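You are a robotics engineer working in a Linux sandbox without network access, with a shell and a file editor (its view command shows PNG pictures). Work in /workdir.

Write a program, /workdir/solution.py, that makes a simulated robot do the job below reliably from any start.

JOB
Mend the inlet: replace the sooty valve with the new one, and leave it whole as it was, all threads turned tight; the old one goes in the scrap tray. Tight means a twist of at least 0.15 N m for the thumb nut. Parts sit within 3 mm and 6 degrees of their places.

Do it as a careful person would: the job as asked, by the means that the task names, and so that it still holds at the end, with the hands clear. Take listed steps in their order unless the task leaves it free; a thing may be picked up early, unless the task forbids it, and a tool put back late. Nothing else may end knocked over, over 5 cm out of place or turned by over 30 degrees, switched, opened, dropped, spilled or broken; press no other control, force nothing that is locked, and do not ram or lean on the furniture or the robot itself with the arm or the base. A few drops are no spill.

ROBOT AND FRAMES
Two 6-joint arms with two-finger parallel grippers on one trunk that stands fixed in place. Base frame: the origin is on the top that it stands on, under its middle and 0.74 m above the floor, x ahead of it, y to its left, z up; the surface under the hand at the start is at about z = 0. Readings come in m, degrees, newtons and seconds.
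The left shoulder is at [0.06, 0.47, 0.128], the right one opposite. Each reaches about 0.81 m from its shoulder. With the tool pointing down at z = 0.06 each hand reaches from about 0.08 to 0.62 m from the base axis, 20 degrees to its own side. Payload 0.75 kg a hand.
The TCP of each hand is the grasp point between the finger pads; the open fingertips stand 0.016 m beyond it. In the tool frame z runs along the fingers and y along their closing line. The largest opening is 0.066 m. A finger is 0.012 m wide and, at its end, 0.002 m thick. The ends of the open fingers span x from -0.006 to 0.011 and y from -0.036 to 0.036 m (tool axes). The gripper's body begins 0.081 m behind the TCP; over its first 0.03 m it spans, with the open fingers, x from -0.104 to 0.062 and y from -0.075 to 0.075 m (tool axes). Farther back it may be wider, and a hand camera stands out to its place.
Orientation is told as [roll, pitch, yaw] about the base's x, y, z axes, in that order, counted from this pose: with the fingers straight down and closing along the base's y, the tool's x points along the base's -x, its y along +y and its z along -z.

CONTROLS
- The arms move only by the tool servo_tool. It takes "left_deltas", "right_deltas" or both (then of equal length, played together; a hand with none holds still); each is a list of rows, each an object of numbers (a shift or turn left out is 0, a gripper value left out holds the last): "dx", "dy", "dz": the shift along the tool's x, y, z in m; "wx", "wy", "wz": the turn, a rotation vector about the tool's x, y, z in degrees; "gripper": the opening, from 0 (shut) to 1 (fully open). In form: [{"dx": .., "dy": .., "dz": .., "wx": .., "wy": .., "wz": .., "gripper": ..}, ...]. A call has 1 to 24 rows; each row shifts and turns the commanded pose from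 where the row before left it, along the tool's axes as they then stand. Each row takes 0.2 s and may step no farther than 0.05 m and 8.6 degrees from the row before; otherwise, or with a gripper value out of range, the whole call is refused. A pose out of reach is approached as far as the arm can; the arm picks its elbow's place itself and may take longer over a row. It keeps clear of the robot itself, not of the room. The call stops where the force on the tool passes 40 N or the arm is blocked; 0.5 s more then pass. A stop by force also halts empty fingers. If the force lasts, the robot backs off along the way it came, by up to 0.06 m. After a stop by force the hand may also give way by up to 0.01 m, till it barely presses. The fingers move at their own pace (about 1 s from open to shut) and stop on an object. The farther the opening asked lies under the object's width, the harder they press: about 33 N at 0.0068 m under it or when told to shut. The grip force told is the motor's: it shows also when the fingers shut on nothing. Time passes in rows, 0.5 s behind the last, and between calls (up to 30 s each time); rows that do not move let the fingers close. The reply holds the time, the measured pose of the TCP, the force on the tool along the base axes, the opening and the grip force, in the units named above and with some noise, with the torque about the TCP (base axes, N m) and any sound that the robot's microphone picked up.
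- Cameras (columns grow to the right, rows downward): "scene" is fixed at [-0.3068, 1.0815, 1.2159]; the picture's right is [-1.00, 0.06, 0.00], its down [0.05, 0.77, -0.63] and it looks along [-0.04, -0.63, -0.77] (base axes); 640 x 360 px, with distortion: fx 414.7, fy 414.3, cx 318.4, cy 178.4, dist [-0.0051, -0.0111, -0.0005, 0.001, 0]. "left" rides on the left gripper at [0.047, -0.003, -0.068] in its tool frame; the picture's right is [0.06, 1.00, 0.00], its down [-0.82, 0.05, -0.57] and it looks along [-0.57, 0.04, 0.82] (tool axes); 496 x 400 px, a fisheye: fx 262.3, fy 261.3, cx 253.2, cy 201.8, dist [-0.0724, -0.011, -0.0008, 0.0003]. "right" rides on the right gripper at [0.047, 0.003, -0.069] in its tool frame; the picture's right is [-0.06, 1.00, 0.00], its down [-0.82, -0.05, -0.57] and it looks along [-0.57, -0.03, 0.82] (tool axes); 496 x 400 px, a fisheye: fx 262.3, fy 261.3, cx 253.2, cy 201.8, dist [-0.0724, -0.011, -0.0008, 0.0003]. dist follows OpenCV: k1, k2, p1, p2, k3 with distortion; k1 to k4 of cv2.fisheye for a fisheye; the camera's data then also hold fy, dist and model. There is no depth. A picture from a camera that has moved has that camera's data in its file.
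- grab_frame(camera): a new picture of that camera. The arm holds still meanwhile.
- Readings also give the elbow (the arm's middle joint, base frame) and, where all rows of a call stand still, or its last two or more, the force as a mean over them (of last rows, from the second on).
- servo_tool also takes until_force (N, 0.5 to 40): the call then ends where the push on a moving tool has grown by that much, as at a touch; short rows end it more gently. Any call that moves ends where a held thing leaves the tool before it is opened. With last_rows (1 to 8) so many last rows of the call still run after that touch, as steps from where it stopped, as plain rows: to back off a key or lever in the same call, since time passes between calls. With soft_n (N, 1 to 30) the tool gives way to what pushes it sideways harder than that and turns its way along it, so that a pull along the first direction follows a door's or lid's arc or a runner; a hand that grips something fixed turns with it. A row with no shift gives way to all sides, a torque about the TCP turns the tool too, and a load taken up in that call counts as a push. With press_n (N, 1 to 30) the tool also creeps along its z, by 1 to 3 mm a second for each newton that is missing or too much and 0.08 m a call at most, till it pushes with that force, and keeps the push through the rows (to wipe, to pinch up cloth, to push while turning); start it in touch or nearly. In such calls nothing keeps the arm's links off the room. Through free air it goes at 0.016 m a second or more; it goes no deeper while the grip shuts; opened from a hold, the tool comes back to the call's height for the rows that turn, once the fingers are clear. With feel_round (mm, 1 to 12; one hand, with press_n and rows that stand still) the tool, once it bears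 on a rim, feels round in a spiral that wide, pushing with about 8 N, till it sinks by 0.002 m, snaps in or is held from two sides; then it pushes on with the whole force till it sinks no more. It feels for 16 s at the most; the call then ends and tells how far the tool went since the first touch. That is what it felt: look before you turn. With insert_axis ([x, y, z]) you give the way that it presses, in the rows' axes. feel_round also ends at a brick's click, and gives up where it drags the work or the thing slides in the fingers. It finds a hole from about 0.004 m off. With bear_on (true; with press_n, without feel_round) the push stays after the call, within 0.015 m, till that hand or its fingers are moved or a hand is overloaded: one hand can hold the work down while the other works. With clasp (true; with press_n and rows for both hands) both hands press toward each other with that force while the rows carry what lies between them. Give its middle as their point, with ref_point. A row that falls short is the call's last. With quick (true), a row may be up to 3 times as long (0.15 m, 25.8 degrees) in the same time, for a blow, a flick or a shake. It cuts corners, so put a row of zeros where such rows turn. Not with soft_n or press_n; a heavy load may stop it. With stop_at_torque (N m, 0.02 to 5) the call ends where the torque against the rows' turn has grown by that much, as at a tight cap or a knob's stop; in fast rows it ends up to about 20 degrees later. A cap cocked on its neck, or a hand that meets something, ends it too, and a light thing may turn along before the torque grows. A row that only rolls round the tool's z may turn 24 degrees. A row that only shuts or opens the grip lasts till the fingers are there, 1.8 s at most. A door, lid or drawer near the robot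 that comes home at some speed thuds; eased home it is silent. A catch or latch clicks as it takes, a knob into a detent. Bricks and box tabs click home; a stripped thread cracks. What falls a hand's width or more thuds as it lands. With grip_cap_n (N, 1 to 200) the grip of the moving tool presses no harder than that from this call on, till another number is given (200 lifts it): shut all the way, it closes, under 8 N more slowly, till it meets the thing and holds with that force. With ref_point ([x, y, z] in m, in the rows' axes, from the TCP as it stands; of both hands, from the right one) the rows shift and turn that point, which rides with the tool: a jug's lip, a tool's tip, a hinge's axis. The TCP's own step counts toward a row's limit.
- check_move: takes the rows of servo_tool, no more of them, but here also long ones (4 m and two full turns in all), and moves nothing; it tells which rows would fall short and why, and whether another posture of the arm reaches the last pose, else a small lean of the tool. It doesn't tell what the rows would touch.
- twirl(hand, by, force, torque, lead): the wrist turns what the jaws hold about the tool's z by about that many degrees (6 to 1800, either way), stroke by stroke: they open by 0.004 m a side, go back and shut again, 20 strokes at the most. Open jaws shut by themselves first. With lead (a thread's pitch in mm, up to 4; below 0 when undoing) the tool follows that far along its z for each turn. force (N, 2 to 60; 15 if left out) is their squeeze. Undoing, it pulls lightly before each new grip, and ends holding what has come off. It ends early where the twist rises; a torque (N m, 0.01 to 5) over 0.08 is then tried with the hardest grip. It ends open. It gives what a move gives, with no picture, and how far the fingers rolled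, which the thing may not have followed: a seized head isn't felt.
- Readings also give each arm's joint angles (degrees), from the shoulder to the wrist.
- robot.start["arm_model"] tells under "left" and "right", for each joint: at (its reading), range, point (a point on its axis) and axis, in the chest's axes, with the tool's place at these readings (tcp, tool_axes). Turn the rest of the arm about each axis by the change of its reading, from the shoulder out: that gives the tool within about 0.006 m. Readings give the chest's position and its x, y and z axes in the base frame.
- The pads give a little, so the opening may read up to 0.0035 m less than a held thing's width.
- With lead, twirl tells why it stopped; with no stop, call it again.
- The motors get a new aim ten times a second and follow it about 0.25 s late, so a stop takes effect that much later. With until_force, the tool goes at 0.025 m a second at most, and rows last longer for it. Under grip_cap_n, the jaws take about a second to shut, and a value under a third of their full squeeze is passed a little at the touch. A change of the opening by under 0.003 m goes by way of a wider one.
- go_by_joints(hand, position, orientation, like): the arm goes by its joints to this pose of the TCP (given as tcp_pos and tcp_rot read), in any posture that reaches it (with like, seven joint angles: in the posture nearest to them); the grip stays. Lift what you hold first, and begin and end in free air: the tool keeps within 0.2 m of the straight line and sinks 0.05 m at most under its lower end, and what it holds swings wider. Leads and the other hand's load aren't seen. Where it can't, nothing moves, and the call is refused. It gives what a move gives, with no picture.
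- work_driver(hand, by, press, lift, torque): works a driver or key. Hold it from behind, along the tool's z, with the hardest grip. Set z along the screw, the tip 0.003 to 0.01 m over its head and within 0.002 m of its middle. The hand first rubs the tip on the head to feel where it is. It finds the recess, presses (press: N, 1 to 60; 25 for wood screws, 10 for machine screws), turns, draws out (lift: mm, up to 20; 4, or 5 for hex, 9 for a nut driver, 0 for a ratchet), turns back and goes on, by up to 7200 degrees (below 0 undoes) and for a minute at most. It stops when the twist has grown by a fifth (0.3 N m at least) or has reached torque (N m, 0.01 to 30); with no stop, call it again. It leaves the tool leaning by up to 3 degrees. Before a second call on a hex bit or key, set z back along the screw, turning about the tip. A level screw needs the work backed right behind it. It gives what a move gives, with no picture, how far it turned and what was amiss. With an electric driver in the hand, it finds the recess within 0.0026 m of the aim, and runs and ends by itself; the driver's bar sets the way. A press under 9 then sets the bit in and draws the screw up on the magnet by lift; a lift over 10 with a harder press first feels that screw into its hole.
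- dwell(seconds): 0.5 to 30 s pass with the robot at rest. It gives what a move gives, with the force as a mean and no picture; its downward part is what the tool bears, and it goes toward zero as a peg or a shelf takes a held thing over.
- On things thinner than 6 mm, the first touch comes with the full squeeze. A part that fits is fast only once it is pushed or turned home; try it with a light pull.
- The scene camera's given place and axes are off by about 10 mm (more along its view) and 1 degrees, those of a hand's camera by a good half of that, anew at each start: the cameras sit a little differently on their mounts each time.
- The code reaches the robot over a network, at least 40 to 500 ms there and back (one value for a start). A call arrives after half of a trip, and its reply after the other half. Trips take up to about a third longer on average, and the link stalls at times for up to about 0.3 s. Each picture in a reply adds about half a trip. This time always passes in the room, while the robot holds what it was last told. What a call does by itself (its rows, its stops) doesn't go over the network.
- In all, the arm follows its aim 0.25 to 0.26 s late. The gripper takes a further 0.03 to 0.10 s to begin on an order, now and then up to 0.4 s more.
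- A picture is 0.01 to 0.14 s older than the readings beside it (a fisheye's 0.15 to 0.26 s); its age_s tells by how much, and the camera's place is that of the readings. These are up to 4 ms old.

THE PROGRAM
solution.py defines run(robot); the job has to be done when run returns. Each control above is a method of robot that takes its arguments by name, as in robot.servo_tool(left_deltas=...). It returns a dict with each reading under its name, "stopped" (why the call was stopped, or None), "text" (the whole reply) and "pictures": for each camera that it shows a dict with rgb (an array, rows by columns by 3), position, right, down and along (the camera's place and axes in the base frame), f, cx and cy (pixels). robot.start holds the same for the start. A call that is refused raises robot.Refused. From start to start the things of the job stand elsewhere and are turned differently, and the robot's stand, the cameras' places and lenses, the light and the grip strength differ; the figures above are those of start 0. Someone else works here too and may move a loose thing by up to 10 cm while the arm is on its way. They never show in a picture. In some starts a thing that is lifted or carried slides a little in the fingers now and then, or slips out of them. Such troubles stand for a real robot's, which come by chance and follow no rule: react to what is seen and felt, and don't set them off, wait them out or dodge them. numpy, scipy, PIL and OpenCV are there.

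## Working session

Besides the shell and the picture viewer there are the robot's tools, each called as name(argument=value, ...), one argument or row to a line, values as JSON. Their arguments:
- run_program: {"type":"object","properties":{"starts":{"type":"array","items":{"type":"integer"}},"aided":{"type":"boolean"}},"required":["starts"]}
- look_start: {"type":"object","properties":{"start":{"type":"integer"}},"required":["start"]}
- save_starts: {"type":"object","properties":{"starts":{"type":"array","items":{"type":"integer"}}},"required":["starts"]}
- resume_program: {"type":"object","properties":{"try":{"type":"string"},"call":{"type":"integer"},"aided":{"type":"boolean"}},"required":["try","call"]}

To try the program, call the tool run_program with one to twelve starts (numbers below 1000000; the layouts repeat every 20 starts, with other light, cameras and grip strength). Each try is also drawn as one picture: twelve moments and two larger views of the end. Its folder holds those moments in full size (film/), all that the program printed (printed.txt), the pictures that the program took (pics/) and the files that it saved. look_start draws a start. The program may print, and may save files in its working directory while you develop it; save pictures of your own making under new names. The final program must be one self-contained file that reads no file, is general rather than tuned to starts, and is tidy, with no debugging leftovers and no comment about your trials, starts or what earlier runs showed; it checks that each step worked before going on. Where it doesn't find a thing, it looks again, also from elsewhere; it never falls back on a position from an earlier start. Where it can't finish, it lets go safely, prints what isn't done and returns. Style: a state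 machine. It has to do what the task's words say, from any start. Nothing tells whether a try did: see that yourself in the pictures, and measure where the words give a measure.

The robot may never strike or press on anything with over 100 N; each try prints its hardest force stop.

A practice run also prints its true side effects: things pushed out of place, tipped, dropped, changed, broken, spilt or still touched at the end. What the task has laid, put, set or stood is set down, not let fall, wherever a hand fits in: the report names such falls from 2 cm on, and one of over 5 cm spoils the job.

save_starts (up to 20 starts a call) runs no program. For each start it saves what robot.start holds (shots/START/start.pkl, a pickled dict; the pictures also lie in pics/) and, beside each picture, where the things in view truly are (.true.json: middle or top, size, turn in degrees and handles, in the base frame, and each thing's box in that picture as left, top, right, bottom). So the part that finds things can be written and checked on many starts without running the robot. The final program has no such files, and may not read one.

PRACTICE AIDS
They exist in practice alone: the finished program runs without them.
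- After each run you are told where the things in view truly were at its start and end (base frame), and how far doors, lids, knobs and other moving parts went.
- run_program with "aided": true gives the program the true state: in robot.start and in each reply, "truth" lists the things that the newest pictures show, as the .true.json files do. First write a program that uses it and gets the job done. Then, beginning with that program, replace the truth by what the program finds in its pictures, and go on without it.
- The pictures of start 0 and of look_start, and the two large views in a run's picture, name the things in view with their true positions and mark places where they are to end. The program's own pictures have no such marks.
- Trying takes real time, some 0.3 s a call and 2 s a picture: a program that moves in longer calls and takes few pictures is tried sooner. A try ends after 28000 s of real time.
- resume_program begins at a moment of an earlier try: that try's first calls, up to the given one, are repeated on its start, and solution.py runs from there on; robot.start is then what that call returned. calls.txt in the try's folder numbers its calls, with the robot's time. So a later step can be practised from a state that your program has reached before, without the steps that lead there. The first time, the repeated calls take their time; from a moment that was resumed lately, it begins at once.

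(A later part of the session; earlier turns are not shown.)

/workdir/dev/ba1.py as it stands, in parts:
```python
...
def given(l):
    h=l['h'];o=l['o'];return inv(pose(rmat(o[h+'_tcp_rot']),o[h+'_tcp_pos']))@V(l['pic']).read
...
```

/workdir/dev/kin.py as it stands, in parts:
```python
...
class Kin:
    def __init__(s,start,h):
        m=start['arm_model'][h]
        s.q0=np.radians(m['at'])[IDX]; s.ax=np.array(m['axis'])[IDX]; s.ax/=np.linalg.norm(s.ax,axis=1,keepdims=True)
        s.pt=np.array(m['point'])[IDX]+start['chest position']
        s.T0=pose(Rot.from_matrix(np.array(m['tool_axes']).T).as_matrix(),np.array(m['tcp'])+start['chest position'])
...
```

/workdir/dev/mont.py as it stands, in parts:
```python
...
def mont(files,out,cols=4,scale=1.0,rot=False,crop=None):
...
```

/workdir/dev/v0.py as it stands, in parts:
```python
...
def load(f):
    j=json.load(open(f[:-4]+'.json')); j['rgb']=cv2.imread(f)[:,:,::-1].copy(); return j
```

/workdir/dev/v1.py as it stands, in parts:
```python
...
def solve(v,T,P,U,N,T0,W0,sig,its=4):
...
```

```bash
cd /workdir
mkdir -p src; cat > src/10_geometry.py <<'EOF'
import itertools

import cv2
import numpy as np
from scipy.spatial import ConvexHull
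from scipy.spatial.transform import Rotation

X, Y, Z = np.eye(3)
DOWN = np.diag([-1.0, 1.0, -1.0])


# ------------------------------------------------------------------ rigid motions

def pose(R=np.eye(3), p=(0, 0, 0)):
    T = np.eye(4)
    T[:3, :3], T[:3, 3] = R, p
    return T


def shift(*p):
    return pose(p=np.ravel(p))


def turn(axis, degrees):
    return pose(Rotation.from_rotvec(np.radians(degrees) * np.asarray(axis)).as_matrix())


def inverse(T):
    return pose(T[:3, :3].T, -T[:3, :3].T @ T[:3, 3])


def apply(T, points):
    return np.asarray(points) @ T[:3, :3].T + T[:3, 3]


def unit(v):
    return v / (np.linalg.norm(v, axis=-1, keepdims=True) + 1e-12)


def rotvec(R):
    return Rotation.from_matrix(R).as_rotvec()


def nudge(x):
    """The pose that six numbers (shift, rotation vector) stand for."""
    return pose(Rotation.from_rotvec(x[3:]).as_matrix(), x[:3])


def six(T):
    return np.r_[T[:3, 3], rotvec(T[:3, :3])]


def gap(A, B):
    """Shift and rotation vector that lead from B to A, along the outer axes."""
    return np.r_[A[:3, 3] - B[:3, 3], rotvec(A[:3, :3] @ B[:3, :3].T)]


def moved(T, x):
    return pose(Rotation.from_rotvec(x[3:]).as_matrix() @ T[:3, :3], T[:3, 3] + x[:3])


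def distance(A, B):
    """Metres and degrees between two poses."""
    x = gap(A, B)
    return np.linalg.norm(x[:3]), np.degrees(np.linalg.norm(x[3:]))


def angle(a, b):
    return np.degrees(np.arccos(np.clip(unit(a) @ unit(b), -1, 1)))


def aligning(a, b):
    """The least rotation that lays direction a along b."""
    return turn(unit(np.cross(a, b)), angle(a, b))


def adjoint(T):
    """Carries six numbers given in the frame T into the frame that T is given in."""
    A = np.zeros((6, 6))
    A[:3, :3] = A[3:, 3:] = T[:3, :3]
    A[:3, 3:] = np.cross(T[:3, 3], T[:3, :3].T).T
    return A


def spread(metres, degrees):
    """A covariance of a pose from standard deviations."""
    return np.diag(np.r_[np.ones(3) * metres, np.radians(np.ones(3) * degrees)] ** 2)


def downward(p, yaw=0.0):
    """A tool pose at p with the fingers straight down."""
    return shift(p) @ turn(Z, yaw) @ pose(DOWN)


def between(A, B, step, degrees):
    """Poses on the straight way from A to B, without A."""
    metres, turned = distance(A, B)
    n = max(1, int(np.ceil(max(metres / step, turned / degrees))))
    x = gap(B, A)
    return [moved(A, x * i / n) for i in range(1, n + 1)]


EOF
cat > src/20_shapes.py <<'EOF'
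# ------------------------------------------------------------------ shapes

class Lump:
    """A convex piece of one colour; a piece without colour only hides and blocks."""

    def __init__(self, corners, colour=None):
        corners = np.asarray(corners, float)
        hull = ConvexHull(corners)
        self.corners, self.colour = corners[hull.vertices], colour
        self.planes = np.unique(hull.equations.round(6), axis=0)
        self.middle = self.corners.mean(0)
        self.radius = np.linalg.norm(self.corners - self.middle, axis=1).max()

    def outline(self, eye, step):
        """Points of the silhouette seen from eye, with tangents and outward normals."""
        look = unit(self.middle - eye)
        a = unit(np.cross(look, np.eye(3)[np.argmin(abs(look))]))
        rays = self.corners - eye
        flat = rays @ np.c_[a, np.cross(look, a)] / np.maximum(rays @ look, 1e-3)[:, None]
        ring = cv2.convexHull((flat * 1000).astype(np.float32), returnPoints=False).ravel()
        loop = self.corners[np.r_[ring, ring[0]]]
        run = np.r_[0, np.cumsum(np.linalg.norm(np.diff(flat[np.r_[ring, ring[0]]], axis=0), axis=1))]
        at = np.arange(step / 2, run[-1], step)
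        k = np.searchsorted(run, at) - 1
        side = loop[k + 1] - loop[k]
        points = loop[k] + side * ((at - run[k]) / (run[k + 1] - run[k]))[:, None]
        out = unit(np.cross(side, points - eye))
        return points, unit(side), out * np.sign(((points - self.middle) * out).sum(1))[:, None]

    def hides(self, eye, points, margin):
        """Which points lie behind this piece, grown by margin."""
        rays = points - eye
        room = margin - self.planes[:, 3] - self.planes[:, :3] @ eye
        rate = rays @ self.planes[:, :3].T
        with np.errstate(divide="ignore", invalid="ignore"):
            at = room / rate
        enter = np.where(rate < 0, at, 0).max(1)
        leave = np.where(rate >= 0, at, 1e9).min(1)
        return (enter < leave) & (enter < 1 - 2.5 * max(margin, 0.0003) / np.linalg.norm(rays, axis=1))

    def clearance(self, points):
        return (points @ self.planes[:, :3].T + self.planes[:, 3]).max(1)


class Mark:
    """A closed line on a level face, with the colours inside and outside it."""

    def __init__(self, corners, z, inside, outside, facing=1, step=0.0015):
        loop = np.c_[np.vstack([corners, corners[:1]]), np.full(len(corners) + 1, z)]
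        run = np.r_[0, np.cumsum(np.linalg.norm(np.diff(loop, axis=0), axis=1))]
        at = np.arange(step / 2, run[-1], step)
        k = np.searchsorted(run, at) - 1
        self.tangents = unit(loop[k + 1] - loop[k])
        self.points = loop[k] + self.tangents * (at - run[k])[:, None]
        self.out = np.cross(self.tangents, Z)
        self.z, self.facing, self.inside, self.outside = z, facing, inside, outside


class Shape:
    def __init__(self, lumps, marks=()):
        self.lumps, self.marks = list(lumps), list(marks)
        self.corners = np.vstack([lump.corners for lump in self.lumps])

    def hides(self, eye, points, margin):
        return np.any([lump.hides(eye, points, margin) for lump in self.lumps], axis=0)

    def clearance(self, points, far=0.05):
        """The least distance of the points from the shape, or far if it is more."""
        least = far
        for lump in self.lumps:
            near = points[((points - lump.middle) ** 2).sum(1) < (lump.radius + far) ** 2]
            if len(near):
                least = min(least, lump.clearance(near).min())
        return least

    def skin(self, step):
        """Points spread over the surface."""
        points = []
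        for lump in self.lumps:
            for a, b, c in lump.corners[ConvexHull(lump.corners).simplices]:
                n = int(np.ceil(max(np.linalg.norm([b - a, c - a, c - b], axis=1)) / step))
                points += [a + (b - a) * i / n + (c - a) * j / n for i in range(n + 1) for j in range(n + 1 - i)]
        points = np.array(points)
        return points[np.unique(np.round(points / step), axis=0, return_index=True)[1]]

    def edges(self, eye, step):
        """The lines that eye can see: points, tangents, outward normals, colour inside, colour outside."""
        lines = [(*lump.outline(eye, step), lump.colour, None) for lump in self.lumps if lump.colour]
        lines += [(m.points, m.tangents, m.out, m.inside, m.outside) for m in self.marks
                  if (unit(eye - m.points[0])[2] * m.facing) > 0.3]
        for points, tangents, out, inside, outside in lines:
            seen = ~self.hides(eye, points, -0.0002)
            yield points[seen], tangents[seen], out[seen], inside, outside


def ring(r, x=0.0, y=0.0, n=24):
    a = np.arange(n) * 2 * np.pi / n
    return np.c_[x + r * np.cos(a), y + r * np.sin(a)]


def rounded(hx, hy, r):
    a = np.linspace(0, np.pi / 2, 7)
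    return np.vstack([np.c_[sx * (hx - r) + r * np.cos(a + k * np.pi / 2), sy * (hy - r) + r * np.sin(a + k * np.pi / 2)]
                      for k, (sx, sy) in enumerate([(1, 1), (-1, 1), (-1, -1), (1, -1)])])


def prism(outline, low, high, colour=None, at=np.eye(4)):
    return Lump(apply(at, [(x, y, z) for z in (low, high) for x, y in outline]), colour)


def block(xs, ys, zs, colour=None):
    return Lump(list(itertools.product(xs, ys, zs)), colour)


def ball(r, middle, colour):
    return Lump([np.r_[p, r * np.sin(a)] + middle for a in np.radians(np.arange(-75, 76, 15))
                 for p in ring(r * np.cos(a), n=16)] + [middle + r * Z], colour)


EOF
cat > src/30_parts.py <<'EOF'
# ------------------------------------------------------------------ the parts
# The bench frame has its origin on the table under the housing, y along the studs
# and x against the red arrow. A part's frame has its origin in the face that it is seated on.

STUD_Y = 0.038
BOARD_TOP, PLATE_TOP, PORT_TOP, STUD_TOP = 0.012, 0.020, 0.104, 0.127
VALVE_THICK, MANIFOLD_THICK = 0.007, 0.006
FLANGE = rounded(0.023, 0.050, 0.014)
NUT_HEIGHT, NUT_HEAD, NUT_WIDTH = 0.036, 0.012, 0.022
PIPE_HEIGHT, PIPE_RADIUS = 0.024, 0.013
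ALONG_Y, ALONG_X = turn(X, -90), turn(Y, 90)

HOUSING = Shape(
    [prism(rounded(0.062, 0.070, 0.002), BOARD_TOP, PLATE_TOP, "blue"),
     prism(rounded(0.019, 0.048, 0.012), 0.05, PORT_TOP),
     block((-0.024, 0.024), (-0.03, 0.03), (PLATE_TOP, 0.05)),
     prism(ring(0.031, n=12), -0.042, 0.042, at=shift(0, 0, 0.053) @ ALONG_Y),
     prism(ring(0.008, n=8), -0.07, 0.07, at=shift(0, 0, 0.053) @ ALONG_Y)]
    + [prism(ring(0.003, 0, y, 8), PORT_TOP, STUD_TOP) for y in (-STUD_Y, STUD_Y)],
    [Mark(np.array([(-0.060, 0), (-0.042, -0.016), (-0.042, 0.016)]), PLATE_TOP, "red", "blue", step=0.004)])


def valve_shape(colour):
    cage = [(s * w, y, z) for s in (-1, 1) for y in (-0.014, 0.014) for w, z in ((0.012, 0), (0.002, -0.026))]
    return Shape([prism(FLANGE, 0, VALVE_THICK, colour), Lump(cage)],
                 [Mark(ring(0.0035, 0, y), VALVE_THICK, None, colour) for y in (-STUD_Y, STUD_Y)] if colour == "red" else [])


NEW_VALVE, SOOTY_VALVE = valve_shape("red"), valve_shape("dark")
MANIFOLD = Shape([prism(FLANGE, 0, MANIFOLD_THICK, "grey"),
                  prism(ring(PIPE_RADIUS), MANIFOLD_THICK, PIPE_HEIGHT, "grey"),
                  ball(PIPE_RADIUS, PIPE_HEIGHT * Z, "grey"),
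                  prism(ring(PIPE_RADIUS), -0.034, 0, "grey", shift(0, 0, PIPE_HEIGHT) @ ALONG_X),
                  prism(ring(0.0145), -0.052, -0.034, "dark", shift(0, 0, PIPE_HEIGHT) @ ALONG_X)])
NUT = Shape([prism(ring(0.0108), NUT_HEIGHT - NUT_HEAD, NUT_HEIGHT, "brass"),
             prism(ring(0.006), 0, NUT_HEIGHT - NUT_HEAD, "brass")],
            [Mark(ring(0.003), NUT_HEIGHT, None, "brass", step=0.001)])

VALVE_SEAT = shift(0, 0, PORT_TOP)
MANIFOLD_SEAT = shift(0, 0, PORT_TOP + VALVE_THICK)
NUT_SEATS = {side: shift(0, side * STUD_Y, PORT_TOP + VALVE_THICK + MANIFOLD_THICK) for side in (1, -1)}

# The finger on the tool's +y side, with y counted from half the opening.
FINGER_LINES = [((0.00905, -0.00063, 0.01425), (0.0007, -0.00075, 0.01399), (0, -1, 1), 6),
                ((-0.0011, -0.00049, 0.01297), (-0.02366, 0.00581, -0.04888), (-1, -1, 0), 20),
                ((0.00936, 0.00164, 0.01302), (0.0183, 0.02157, -0.03223), (1, 1, 0.5), 20)]
FINGER = Shape([Lump([(x, y, 0.015) for x in (0.0003, 0.0092) for y in (-0.0006, 0.0012)]
                     + [(x, y, -0.05) for x in (-0.0245, 0.022) for y in (0.006, 0.029)]),
                prism(ring(0.014, n=10), 0.007, 0.03, at=shift(0.017, 0, -0.053) @ ALONG_Y),
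                block((-0.03, 0.022), (0.007, 0.035), (-0.081, -0.05))])


def finger_poses(width):
    return [pose(np.diag([1.0, side, 1.0]), (0, side * width / 2, 0)) for side in (1, -1)]


EOF
cat > src/40_vision.py <<'EOF'
# ------------------------------------------------------------------ pictures

def shows(colour, rgb):
    """Where the white-balanced pixels have the named colour."""
    total = rgb.sum(-1)
    r, g, b = np.moveaxis(rgb, -1, 0) / (total + 15)
    if colour == "blue":
        return (b - r > 0.10) & (b - g > 0.04)
    if colour == "wood":
        return (r - b > 0.07) & (r - b < 0.24) & (r - g < 0.10) & (total > 90)
    if colour == "red":
        return r - g > 0.18
    if colour == "brass":
        return (r - b > 0.185) & (r - g < 0.17) & (g - b > 0.11)
    if colour == "yellow":
        return (r - b > 0.28) & (r - g < 0.15) & (total > 150)
    if colour == "grey":
        return (r - b < 0.07) & (b - r < 0.09) & (g - r < 0.04) & (total > 170)
    return (total < 200) & (abs(r - b) < 0.1) & (g - r < 0.04)


class View:
    """One picture with its lens."""

    def __init__(self, picture, gains=1.0):
        self.rgb = (picture["rgb"] * gains).astype(np.float32)
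        self.focus = np.array([picture["f"], picture["fy"]])
        self.centre = np.array([picture["cx"], picture["cy"]])
        self.dist, self.fisheye = np.asarray(picture["dist"]), picture["model"] == "fisheye"
        axes = np.array([picture["right"], picture["down"], picture["along"]]).T
        self.given = pose(Rotation.from_matrix(axes).as_matrix(), picture["position"])

    def pixels(self, points):
        """Where points, given in the camera's frame, appear."""
        r = np.hypot(points[..., 0], points[..., 1]) + 1e-12
        t = np.minimum(np.arctan2(r, points[..., 2]), 1.5 if self.fisheye else 1.0)
        if self.fisheye:
            bent = t * np.polyval(np.r_[self.dist[::-1], 1], t * t)
        else:
            bent = np.tan(t) * np.polyval([self.dist[1], self.dist[0], 1], np.tan(t) ** 2)
        return points[..., :2] * (bent / r)[..., None] * self.focus + self.centre

    def ray(self, pixel):
        """The direction, in the camera's frame, in which a pixel looks."""
        t = np.linspace(0, 1.2 if self.fisheye else 0.95, 300)
        radii = (self.pixels(np.c_[np.sin(t), 0 * t, np.cos(t)])[:, 0] - self.centre[0]) / self.focus[0]
        flat = (np.asarray(pixel) - self.centre) / self.focus
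        t = np.interp(np.linalg.norm(flat), radii, t)
        return np.r_[unit(flat) * np.sin(t), np.cos(t)]

    def covers(self, pixels, border=4):
        rows, columns = self.rgb.shape[:2]
        inside = (pixels > border).all(-1) & (pixels < (columns - 1 - border, rows - 1 - border)).all(-1)
        return inside & (np.linalg.norm(pixels - self.centre, axis=-1) < 246 - border) if self.fisheye else inside

    def colours(self, pixels):
        pixels = np.asarray(pixels, np.float32)
        return cv2.remap(self.rgb, pixels[..., 0], pixels[..., 1], cv2.INTER_LINEAR)

    def find_edges(self, T, points, tangents, out, inside, outside, reach):
        """Seeks each point of a line across it; gives the points found, their pixels and the normals there."""
        seen = apply(T, points)
        start = self.pixels(seen)
        along = unit(self.pixels(seen + 1e-4 * tangents @ T[:3, :3].T) - start)
        across = np.c_[along[:, 1], -along[:, 0]]
        across *= np.sign(((self.pixels(seen + 1e-4 * out @ T[:3, :3].T) - start) * across).sum(1))[:, None]
        half, side = int(2 * reach), 5
        steps = np.arange(-half - side, half + side + 1) / 2
        line = start[:, None] + steps[None, :, None] * across[:, None]
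        profile = sum(self.colours(line + k * along[:, None]) for k in (-1, 0, 1)) / 3
        i = np.arange(side, len(steps) - side)
        within, beyond = profile[:, i - side], profile[:, i + side]
        change = (profile[:, i + 1] + profile[:, i + 2] - profile[:, i - 1] - profile[:, i - 2]) / 2
        own, other = (within, beyond) if inside else (beyond, within)
        colour = inside or outside
        shade = (change * unit(own)).sum(-1)
        strength = np.sqrt(np.maximum((change ** 2).sum(-1) - (0.9 * shade ** 2 if colour != "dark" else 0), 0))
        fits = shows(colour, own)
        if inside and outside:
            fits &= shows(outside, other)
        elif colour == "dark":
            fits &= (shade > 0) & (other.sum(-1) > 1.25 * own.sum(-1))
        elif inside:
            fits &= shows("wood", other) if colour == "blue" else ~shows(colour, other)
        else:
            fits &= ~shows(colour, other) | (other.sum(-1) < 0.6 * own.sum(-1))
        fits[:, 1:-1] &= (strength[:, 1:-1] >= strength[:, :-2]) & (strength[:, 1:-1] >= strength[:, 2:])
        fits[:, [0, -1]] = False
        score = np.where(fits & (strength > 4), strength * np.exp(-0.5 * (steps[i] / reach) ** 2), 0)
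        found = np.flatnonzero(score.max(1) > 0)
        best = score[found].argmax(1)
        before, peak, after = (strength[found, best + k] for k in (-1, 0, 1))
        offset = steps[i][best] + 0.25 * (before - after) / np.minimum(before - 2 * peak + after, -1e-6)
        return points[found], start[found] + offset[:, None] * across[found], across[found]


class Fit:
    """The pose T of a model in a camera's frame, fitted to the edges in a picture.

    lines(eye) gives the model's visible lines. prior and covariance tell where the model is expected.
    info and pull are the picture's own evidence, as normal equations about T.
    """

    def __init__(self, view, lines, prior, covariance, reach, start=None):
        self.T = prior if start is None else start
        stiffness = np.linalg.inv(covariance)
        reaches = [reach * 0.6 ** k for k in range(8) if reach * 0.6 ** k > 3.5] + [3.5, 2.5]
        for reach in reaches:
            self.match(view, lines(inverse(self.T)[:3, 3]), reach)
            for _ in range(3):
                self.weigh(view, max(0.7, reach / 2.5 - 0.3))
                self.T = self.T @ nudge(np.linalg.solve(
                    self.info + stiffness, self.pull - stiffness @ six(inverse(prior) @ self.T)))
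        self.weigh(view, 0.7)
        self.good = int((abs(self.misses) < 1.0).sum())
        self.share = self.good / max(self.sought, 1)
        away = six(inverse(prior) @ self.T)
        self.surprise = away @ stiffness @ away
        self.score = (1 / (1 + (self.misses / 0.7) ** 2)).sum() - self.surprise / 2

    def match(self, view, lines, reach):
        found = [(np.zeros((0, 3)), np.zeros((0, 2)), np.zeros((0, 2)))]
        self.sought = 0
        for points, tangents, out, inside, outside in lines:
            keep = view.covers(view.pixels(apply(self.T, points)))
            self.sought += keep.sum()
            if keep.any():
                found.append(view.find_edges(self.T, points[keep], tangents[keep], out[keep], inside, outside, reach))
        self.points, self.targets, self.normals = (np.vstack(x) for x in zip(*found))

    def weigh(self, view, scale):
        seen = apply(self.T, self.points)
        pixels = view.pixels(seen)
        slope = np.stack([((view.pixels(seen + 1e-5 * axis) - pixels) * self.normals).sum(1) / 1e-5
                          for axis in self.T[:3, :3].T], 1)
        rows = np.c_[slope, np.cross(self.points, slope)]
        self.misses = ((self.targets - pixels) * self.normals).sum(1)
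        weights = 1 / (scale * (1 + (self.misses / scale) ** 2)) ** 2
        self.info = rows.T @ (weights[:, None] * rows)
        self.pull = rows.T @ (weights * self.misses)

    def evidence(self, about, floor):
        """Information and pull about another pose, blunted by the covariance floor."""
        blunt = np.linalg.inv(np.eye(6) + self.info @ floor)
        info = blunt @ self.info
        return info, info @ six(inverse(about) @ self.T) + blunt @ self.pull


def visible(things, blockers=(), step=0.02):
    """A function that gives the lines of things (shape, pose) that the others and the blockers leave in sight."""
    def lines(eye):
        for k, (shape, T) in enumerate(things):
            for points, tangents, out, inside, outside in shape.edges(apply(inverse(T), eye), step):
                points, seen = apply(T, points), np.ones(len(points), bool)
                for other, place in [*things[:k], *things[k + 1:], *blockers]:
                    back = inverse(place)
                    seen &= ~other.hides(apply(back, eye), apply(back, points), 0.001)
                yield points[seen], tangents[seen] @ T[:3, :3].T, out[seen] @ T[:3, :3].T, inside, outside
    return lines


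def finger_lines(width):
    lines = []
    for T, (a, b, out, n) in itertools.product(finger_poses(width), FINGER_LINES):
        side = T[:3, :3] @ np.subtract(b, a)
        lines.append((apply(T, np.linspace(a, b, n + 2)[1:-1]), np.tile(unit(side), (n, 1)),
                      np.tile(T[:3, :3] @ out, (n, 1)), "dark", None))
    return lambda eye: lines


def find_plate(view, camera, xs, ys, yaws):
    """The pose on the table at which a picture best shows a blue plate on wood, and how well."""
    cell, pad = 0.004, 0.1
    x, y = np.arange(xs[0] - pad, xs[1] + pad, cell), np.arange(ys[0] - pad, ys[1] + pad, cell)
    grid = np.stack(np.meshgrid(x, y, [PLATE_TOP], indexing="ij"), -1)[:, :, 0]
    pixels = view.pixels(apply(inverse(camera), grid))
    rgb, seen = view.colours(pixels), view.covers(pixels)
    blue, wood = ((shows(c, rgb) & seen).astype(np.float32) for c in ("blue", "wood"))
    span = np.arange(-pad, pad + cell / 2, cell)
    best = (0.0, None)
    for yaw in yaws:
        local = abs(np.stack(np.meshgrid(span, span, indexing="ij"), -1) @ turn(Z, yaw)[:2, :2])
        plate = (local < (0.062, 0.07)).all(-1).astype(np.float32)
        rim = (local < (0.08, 0.088)).all(-1).astype(np.float32) - plate
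        plate, rim = plate / plate.sum(), rim / rim.sum()
        score = np.minimum(cv2.filter2D(blue, -1, plate - rim), 0.6) + 0.5 * cv2.filter2D(wood, -1, rim - plate)
        score *= (cv2.filter2D(blue, -1, plate) > 0.1) & (cv2.filter2D(wood, -1, rim) > 0.2)
        i, j = np.unravel_index(score.argmax(), score.shape)
        if score[i, j] - 0.001 * abs(yaw) > best[0]:
            best = (score[i, j] - 0.001 * abs(yaw), shift(x[i], y[j], 0) @ turn(Z, yaw))
    return best


EOF
cat > dev/lib.py <<'EOF'
import glob,os,pickle,json,sys
sys.path.insert(0,'/workdir/dev')
for _f in sorted(glob.glob('/workdir/src/*.py')): exec(compile(open(_f).read(),_f,'exec'))
np.set_printoptions(linewidth=200,suppress=True,precision=4)
from mont import mont
def loadpic(f):
    j=json.load(open(f[:-4]+'.json')); j['rgb']=cv2.imread(f)[:,:,::-1].copy(); return j
def drawfit(v,fits,s=2,lines=None):
    im=cv2.resize(np.clip(v.rgb[:,:,::-1],0,255).astype(np.uint8),None,fx=s,fy=s,interpolation=cv2.INTER_CUBIC)
    for f in fits:
        if lines:
            for l in lines(inverse(f.T)[:3,3]):
                for a in v.pixels(apply(f.T,l[0])): cv2.circle(im,tuple(((a+.5)*s-.5).round().astype(int)),1,(255,0,255),-1)
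        for a,e in zip(v.pixels(apply(f.T,f.points)),f.misses):
            cv2.circle(im,tuple(((a+.5)*s-.5).round().astype(int)),1,(0,255,0) if abs(e)<.7 else (0,255,255) if e>0 else (0,0,255),-1)
    return im
def mm(x): return np.r_[x[:3]*1e3,np.degrees(x[3:])].round(2)
EOF
cat > dev/t4.py <<'EOF'
from lib import *
import time
log=pickle.load(open('runs/003_start0/log.pkl','rb')); D=pickle.load(open('tmp/cal3.pkl','rb'))
things=[(HOUSING,np.eye(4)),(SOOTY_VALVE,VALVE_SEAT),(MANIFOLD,MANIFOLD_SEAT),(NUT,NUT_SEATS[1]),(NUT,NUT_SEATS[-1])]
H=shift(.26,-.08,0);ims=[]
for f,C in [(log[i]['pic'],D[i]['C']) for i in (3,60)]+[(loadpic(f'runs/002_start0/pics/0{k}_right.png'),None) for k in (26,33)]:
    v=View(f)
    if C is None: C=moved(v.given@nudge(np.r_[-.0013,-.002,-.009,0,0,0]),np.r_[.005,-.002,.004,np.radians([-2.2,1,-.5])])
    t=time.time();L=visible(things)
    F=Fit(v,L,inverse(C)@H,spread(.01,3),15)
    print(F.good,F.sought,time.time()-t);ims.append(drawfit(v,[F],3,L))
mont([ims[0][30:700,330:1230],ims[1][30:830,330:1230],ims[2][200:1000,330:1230],ims[3][200:1000,330:1230]],'tmp/m.png',2)
EOF
python3 dev/t4.py
```

```text
178 323 0.17659831047058105
204 342 0.16821956634521484
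179 298 0.1512765884399414
144 278 0.1461491584777832
```

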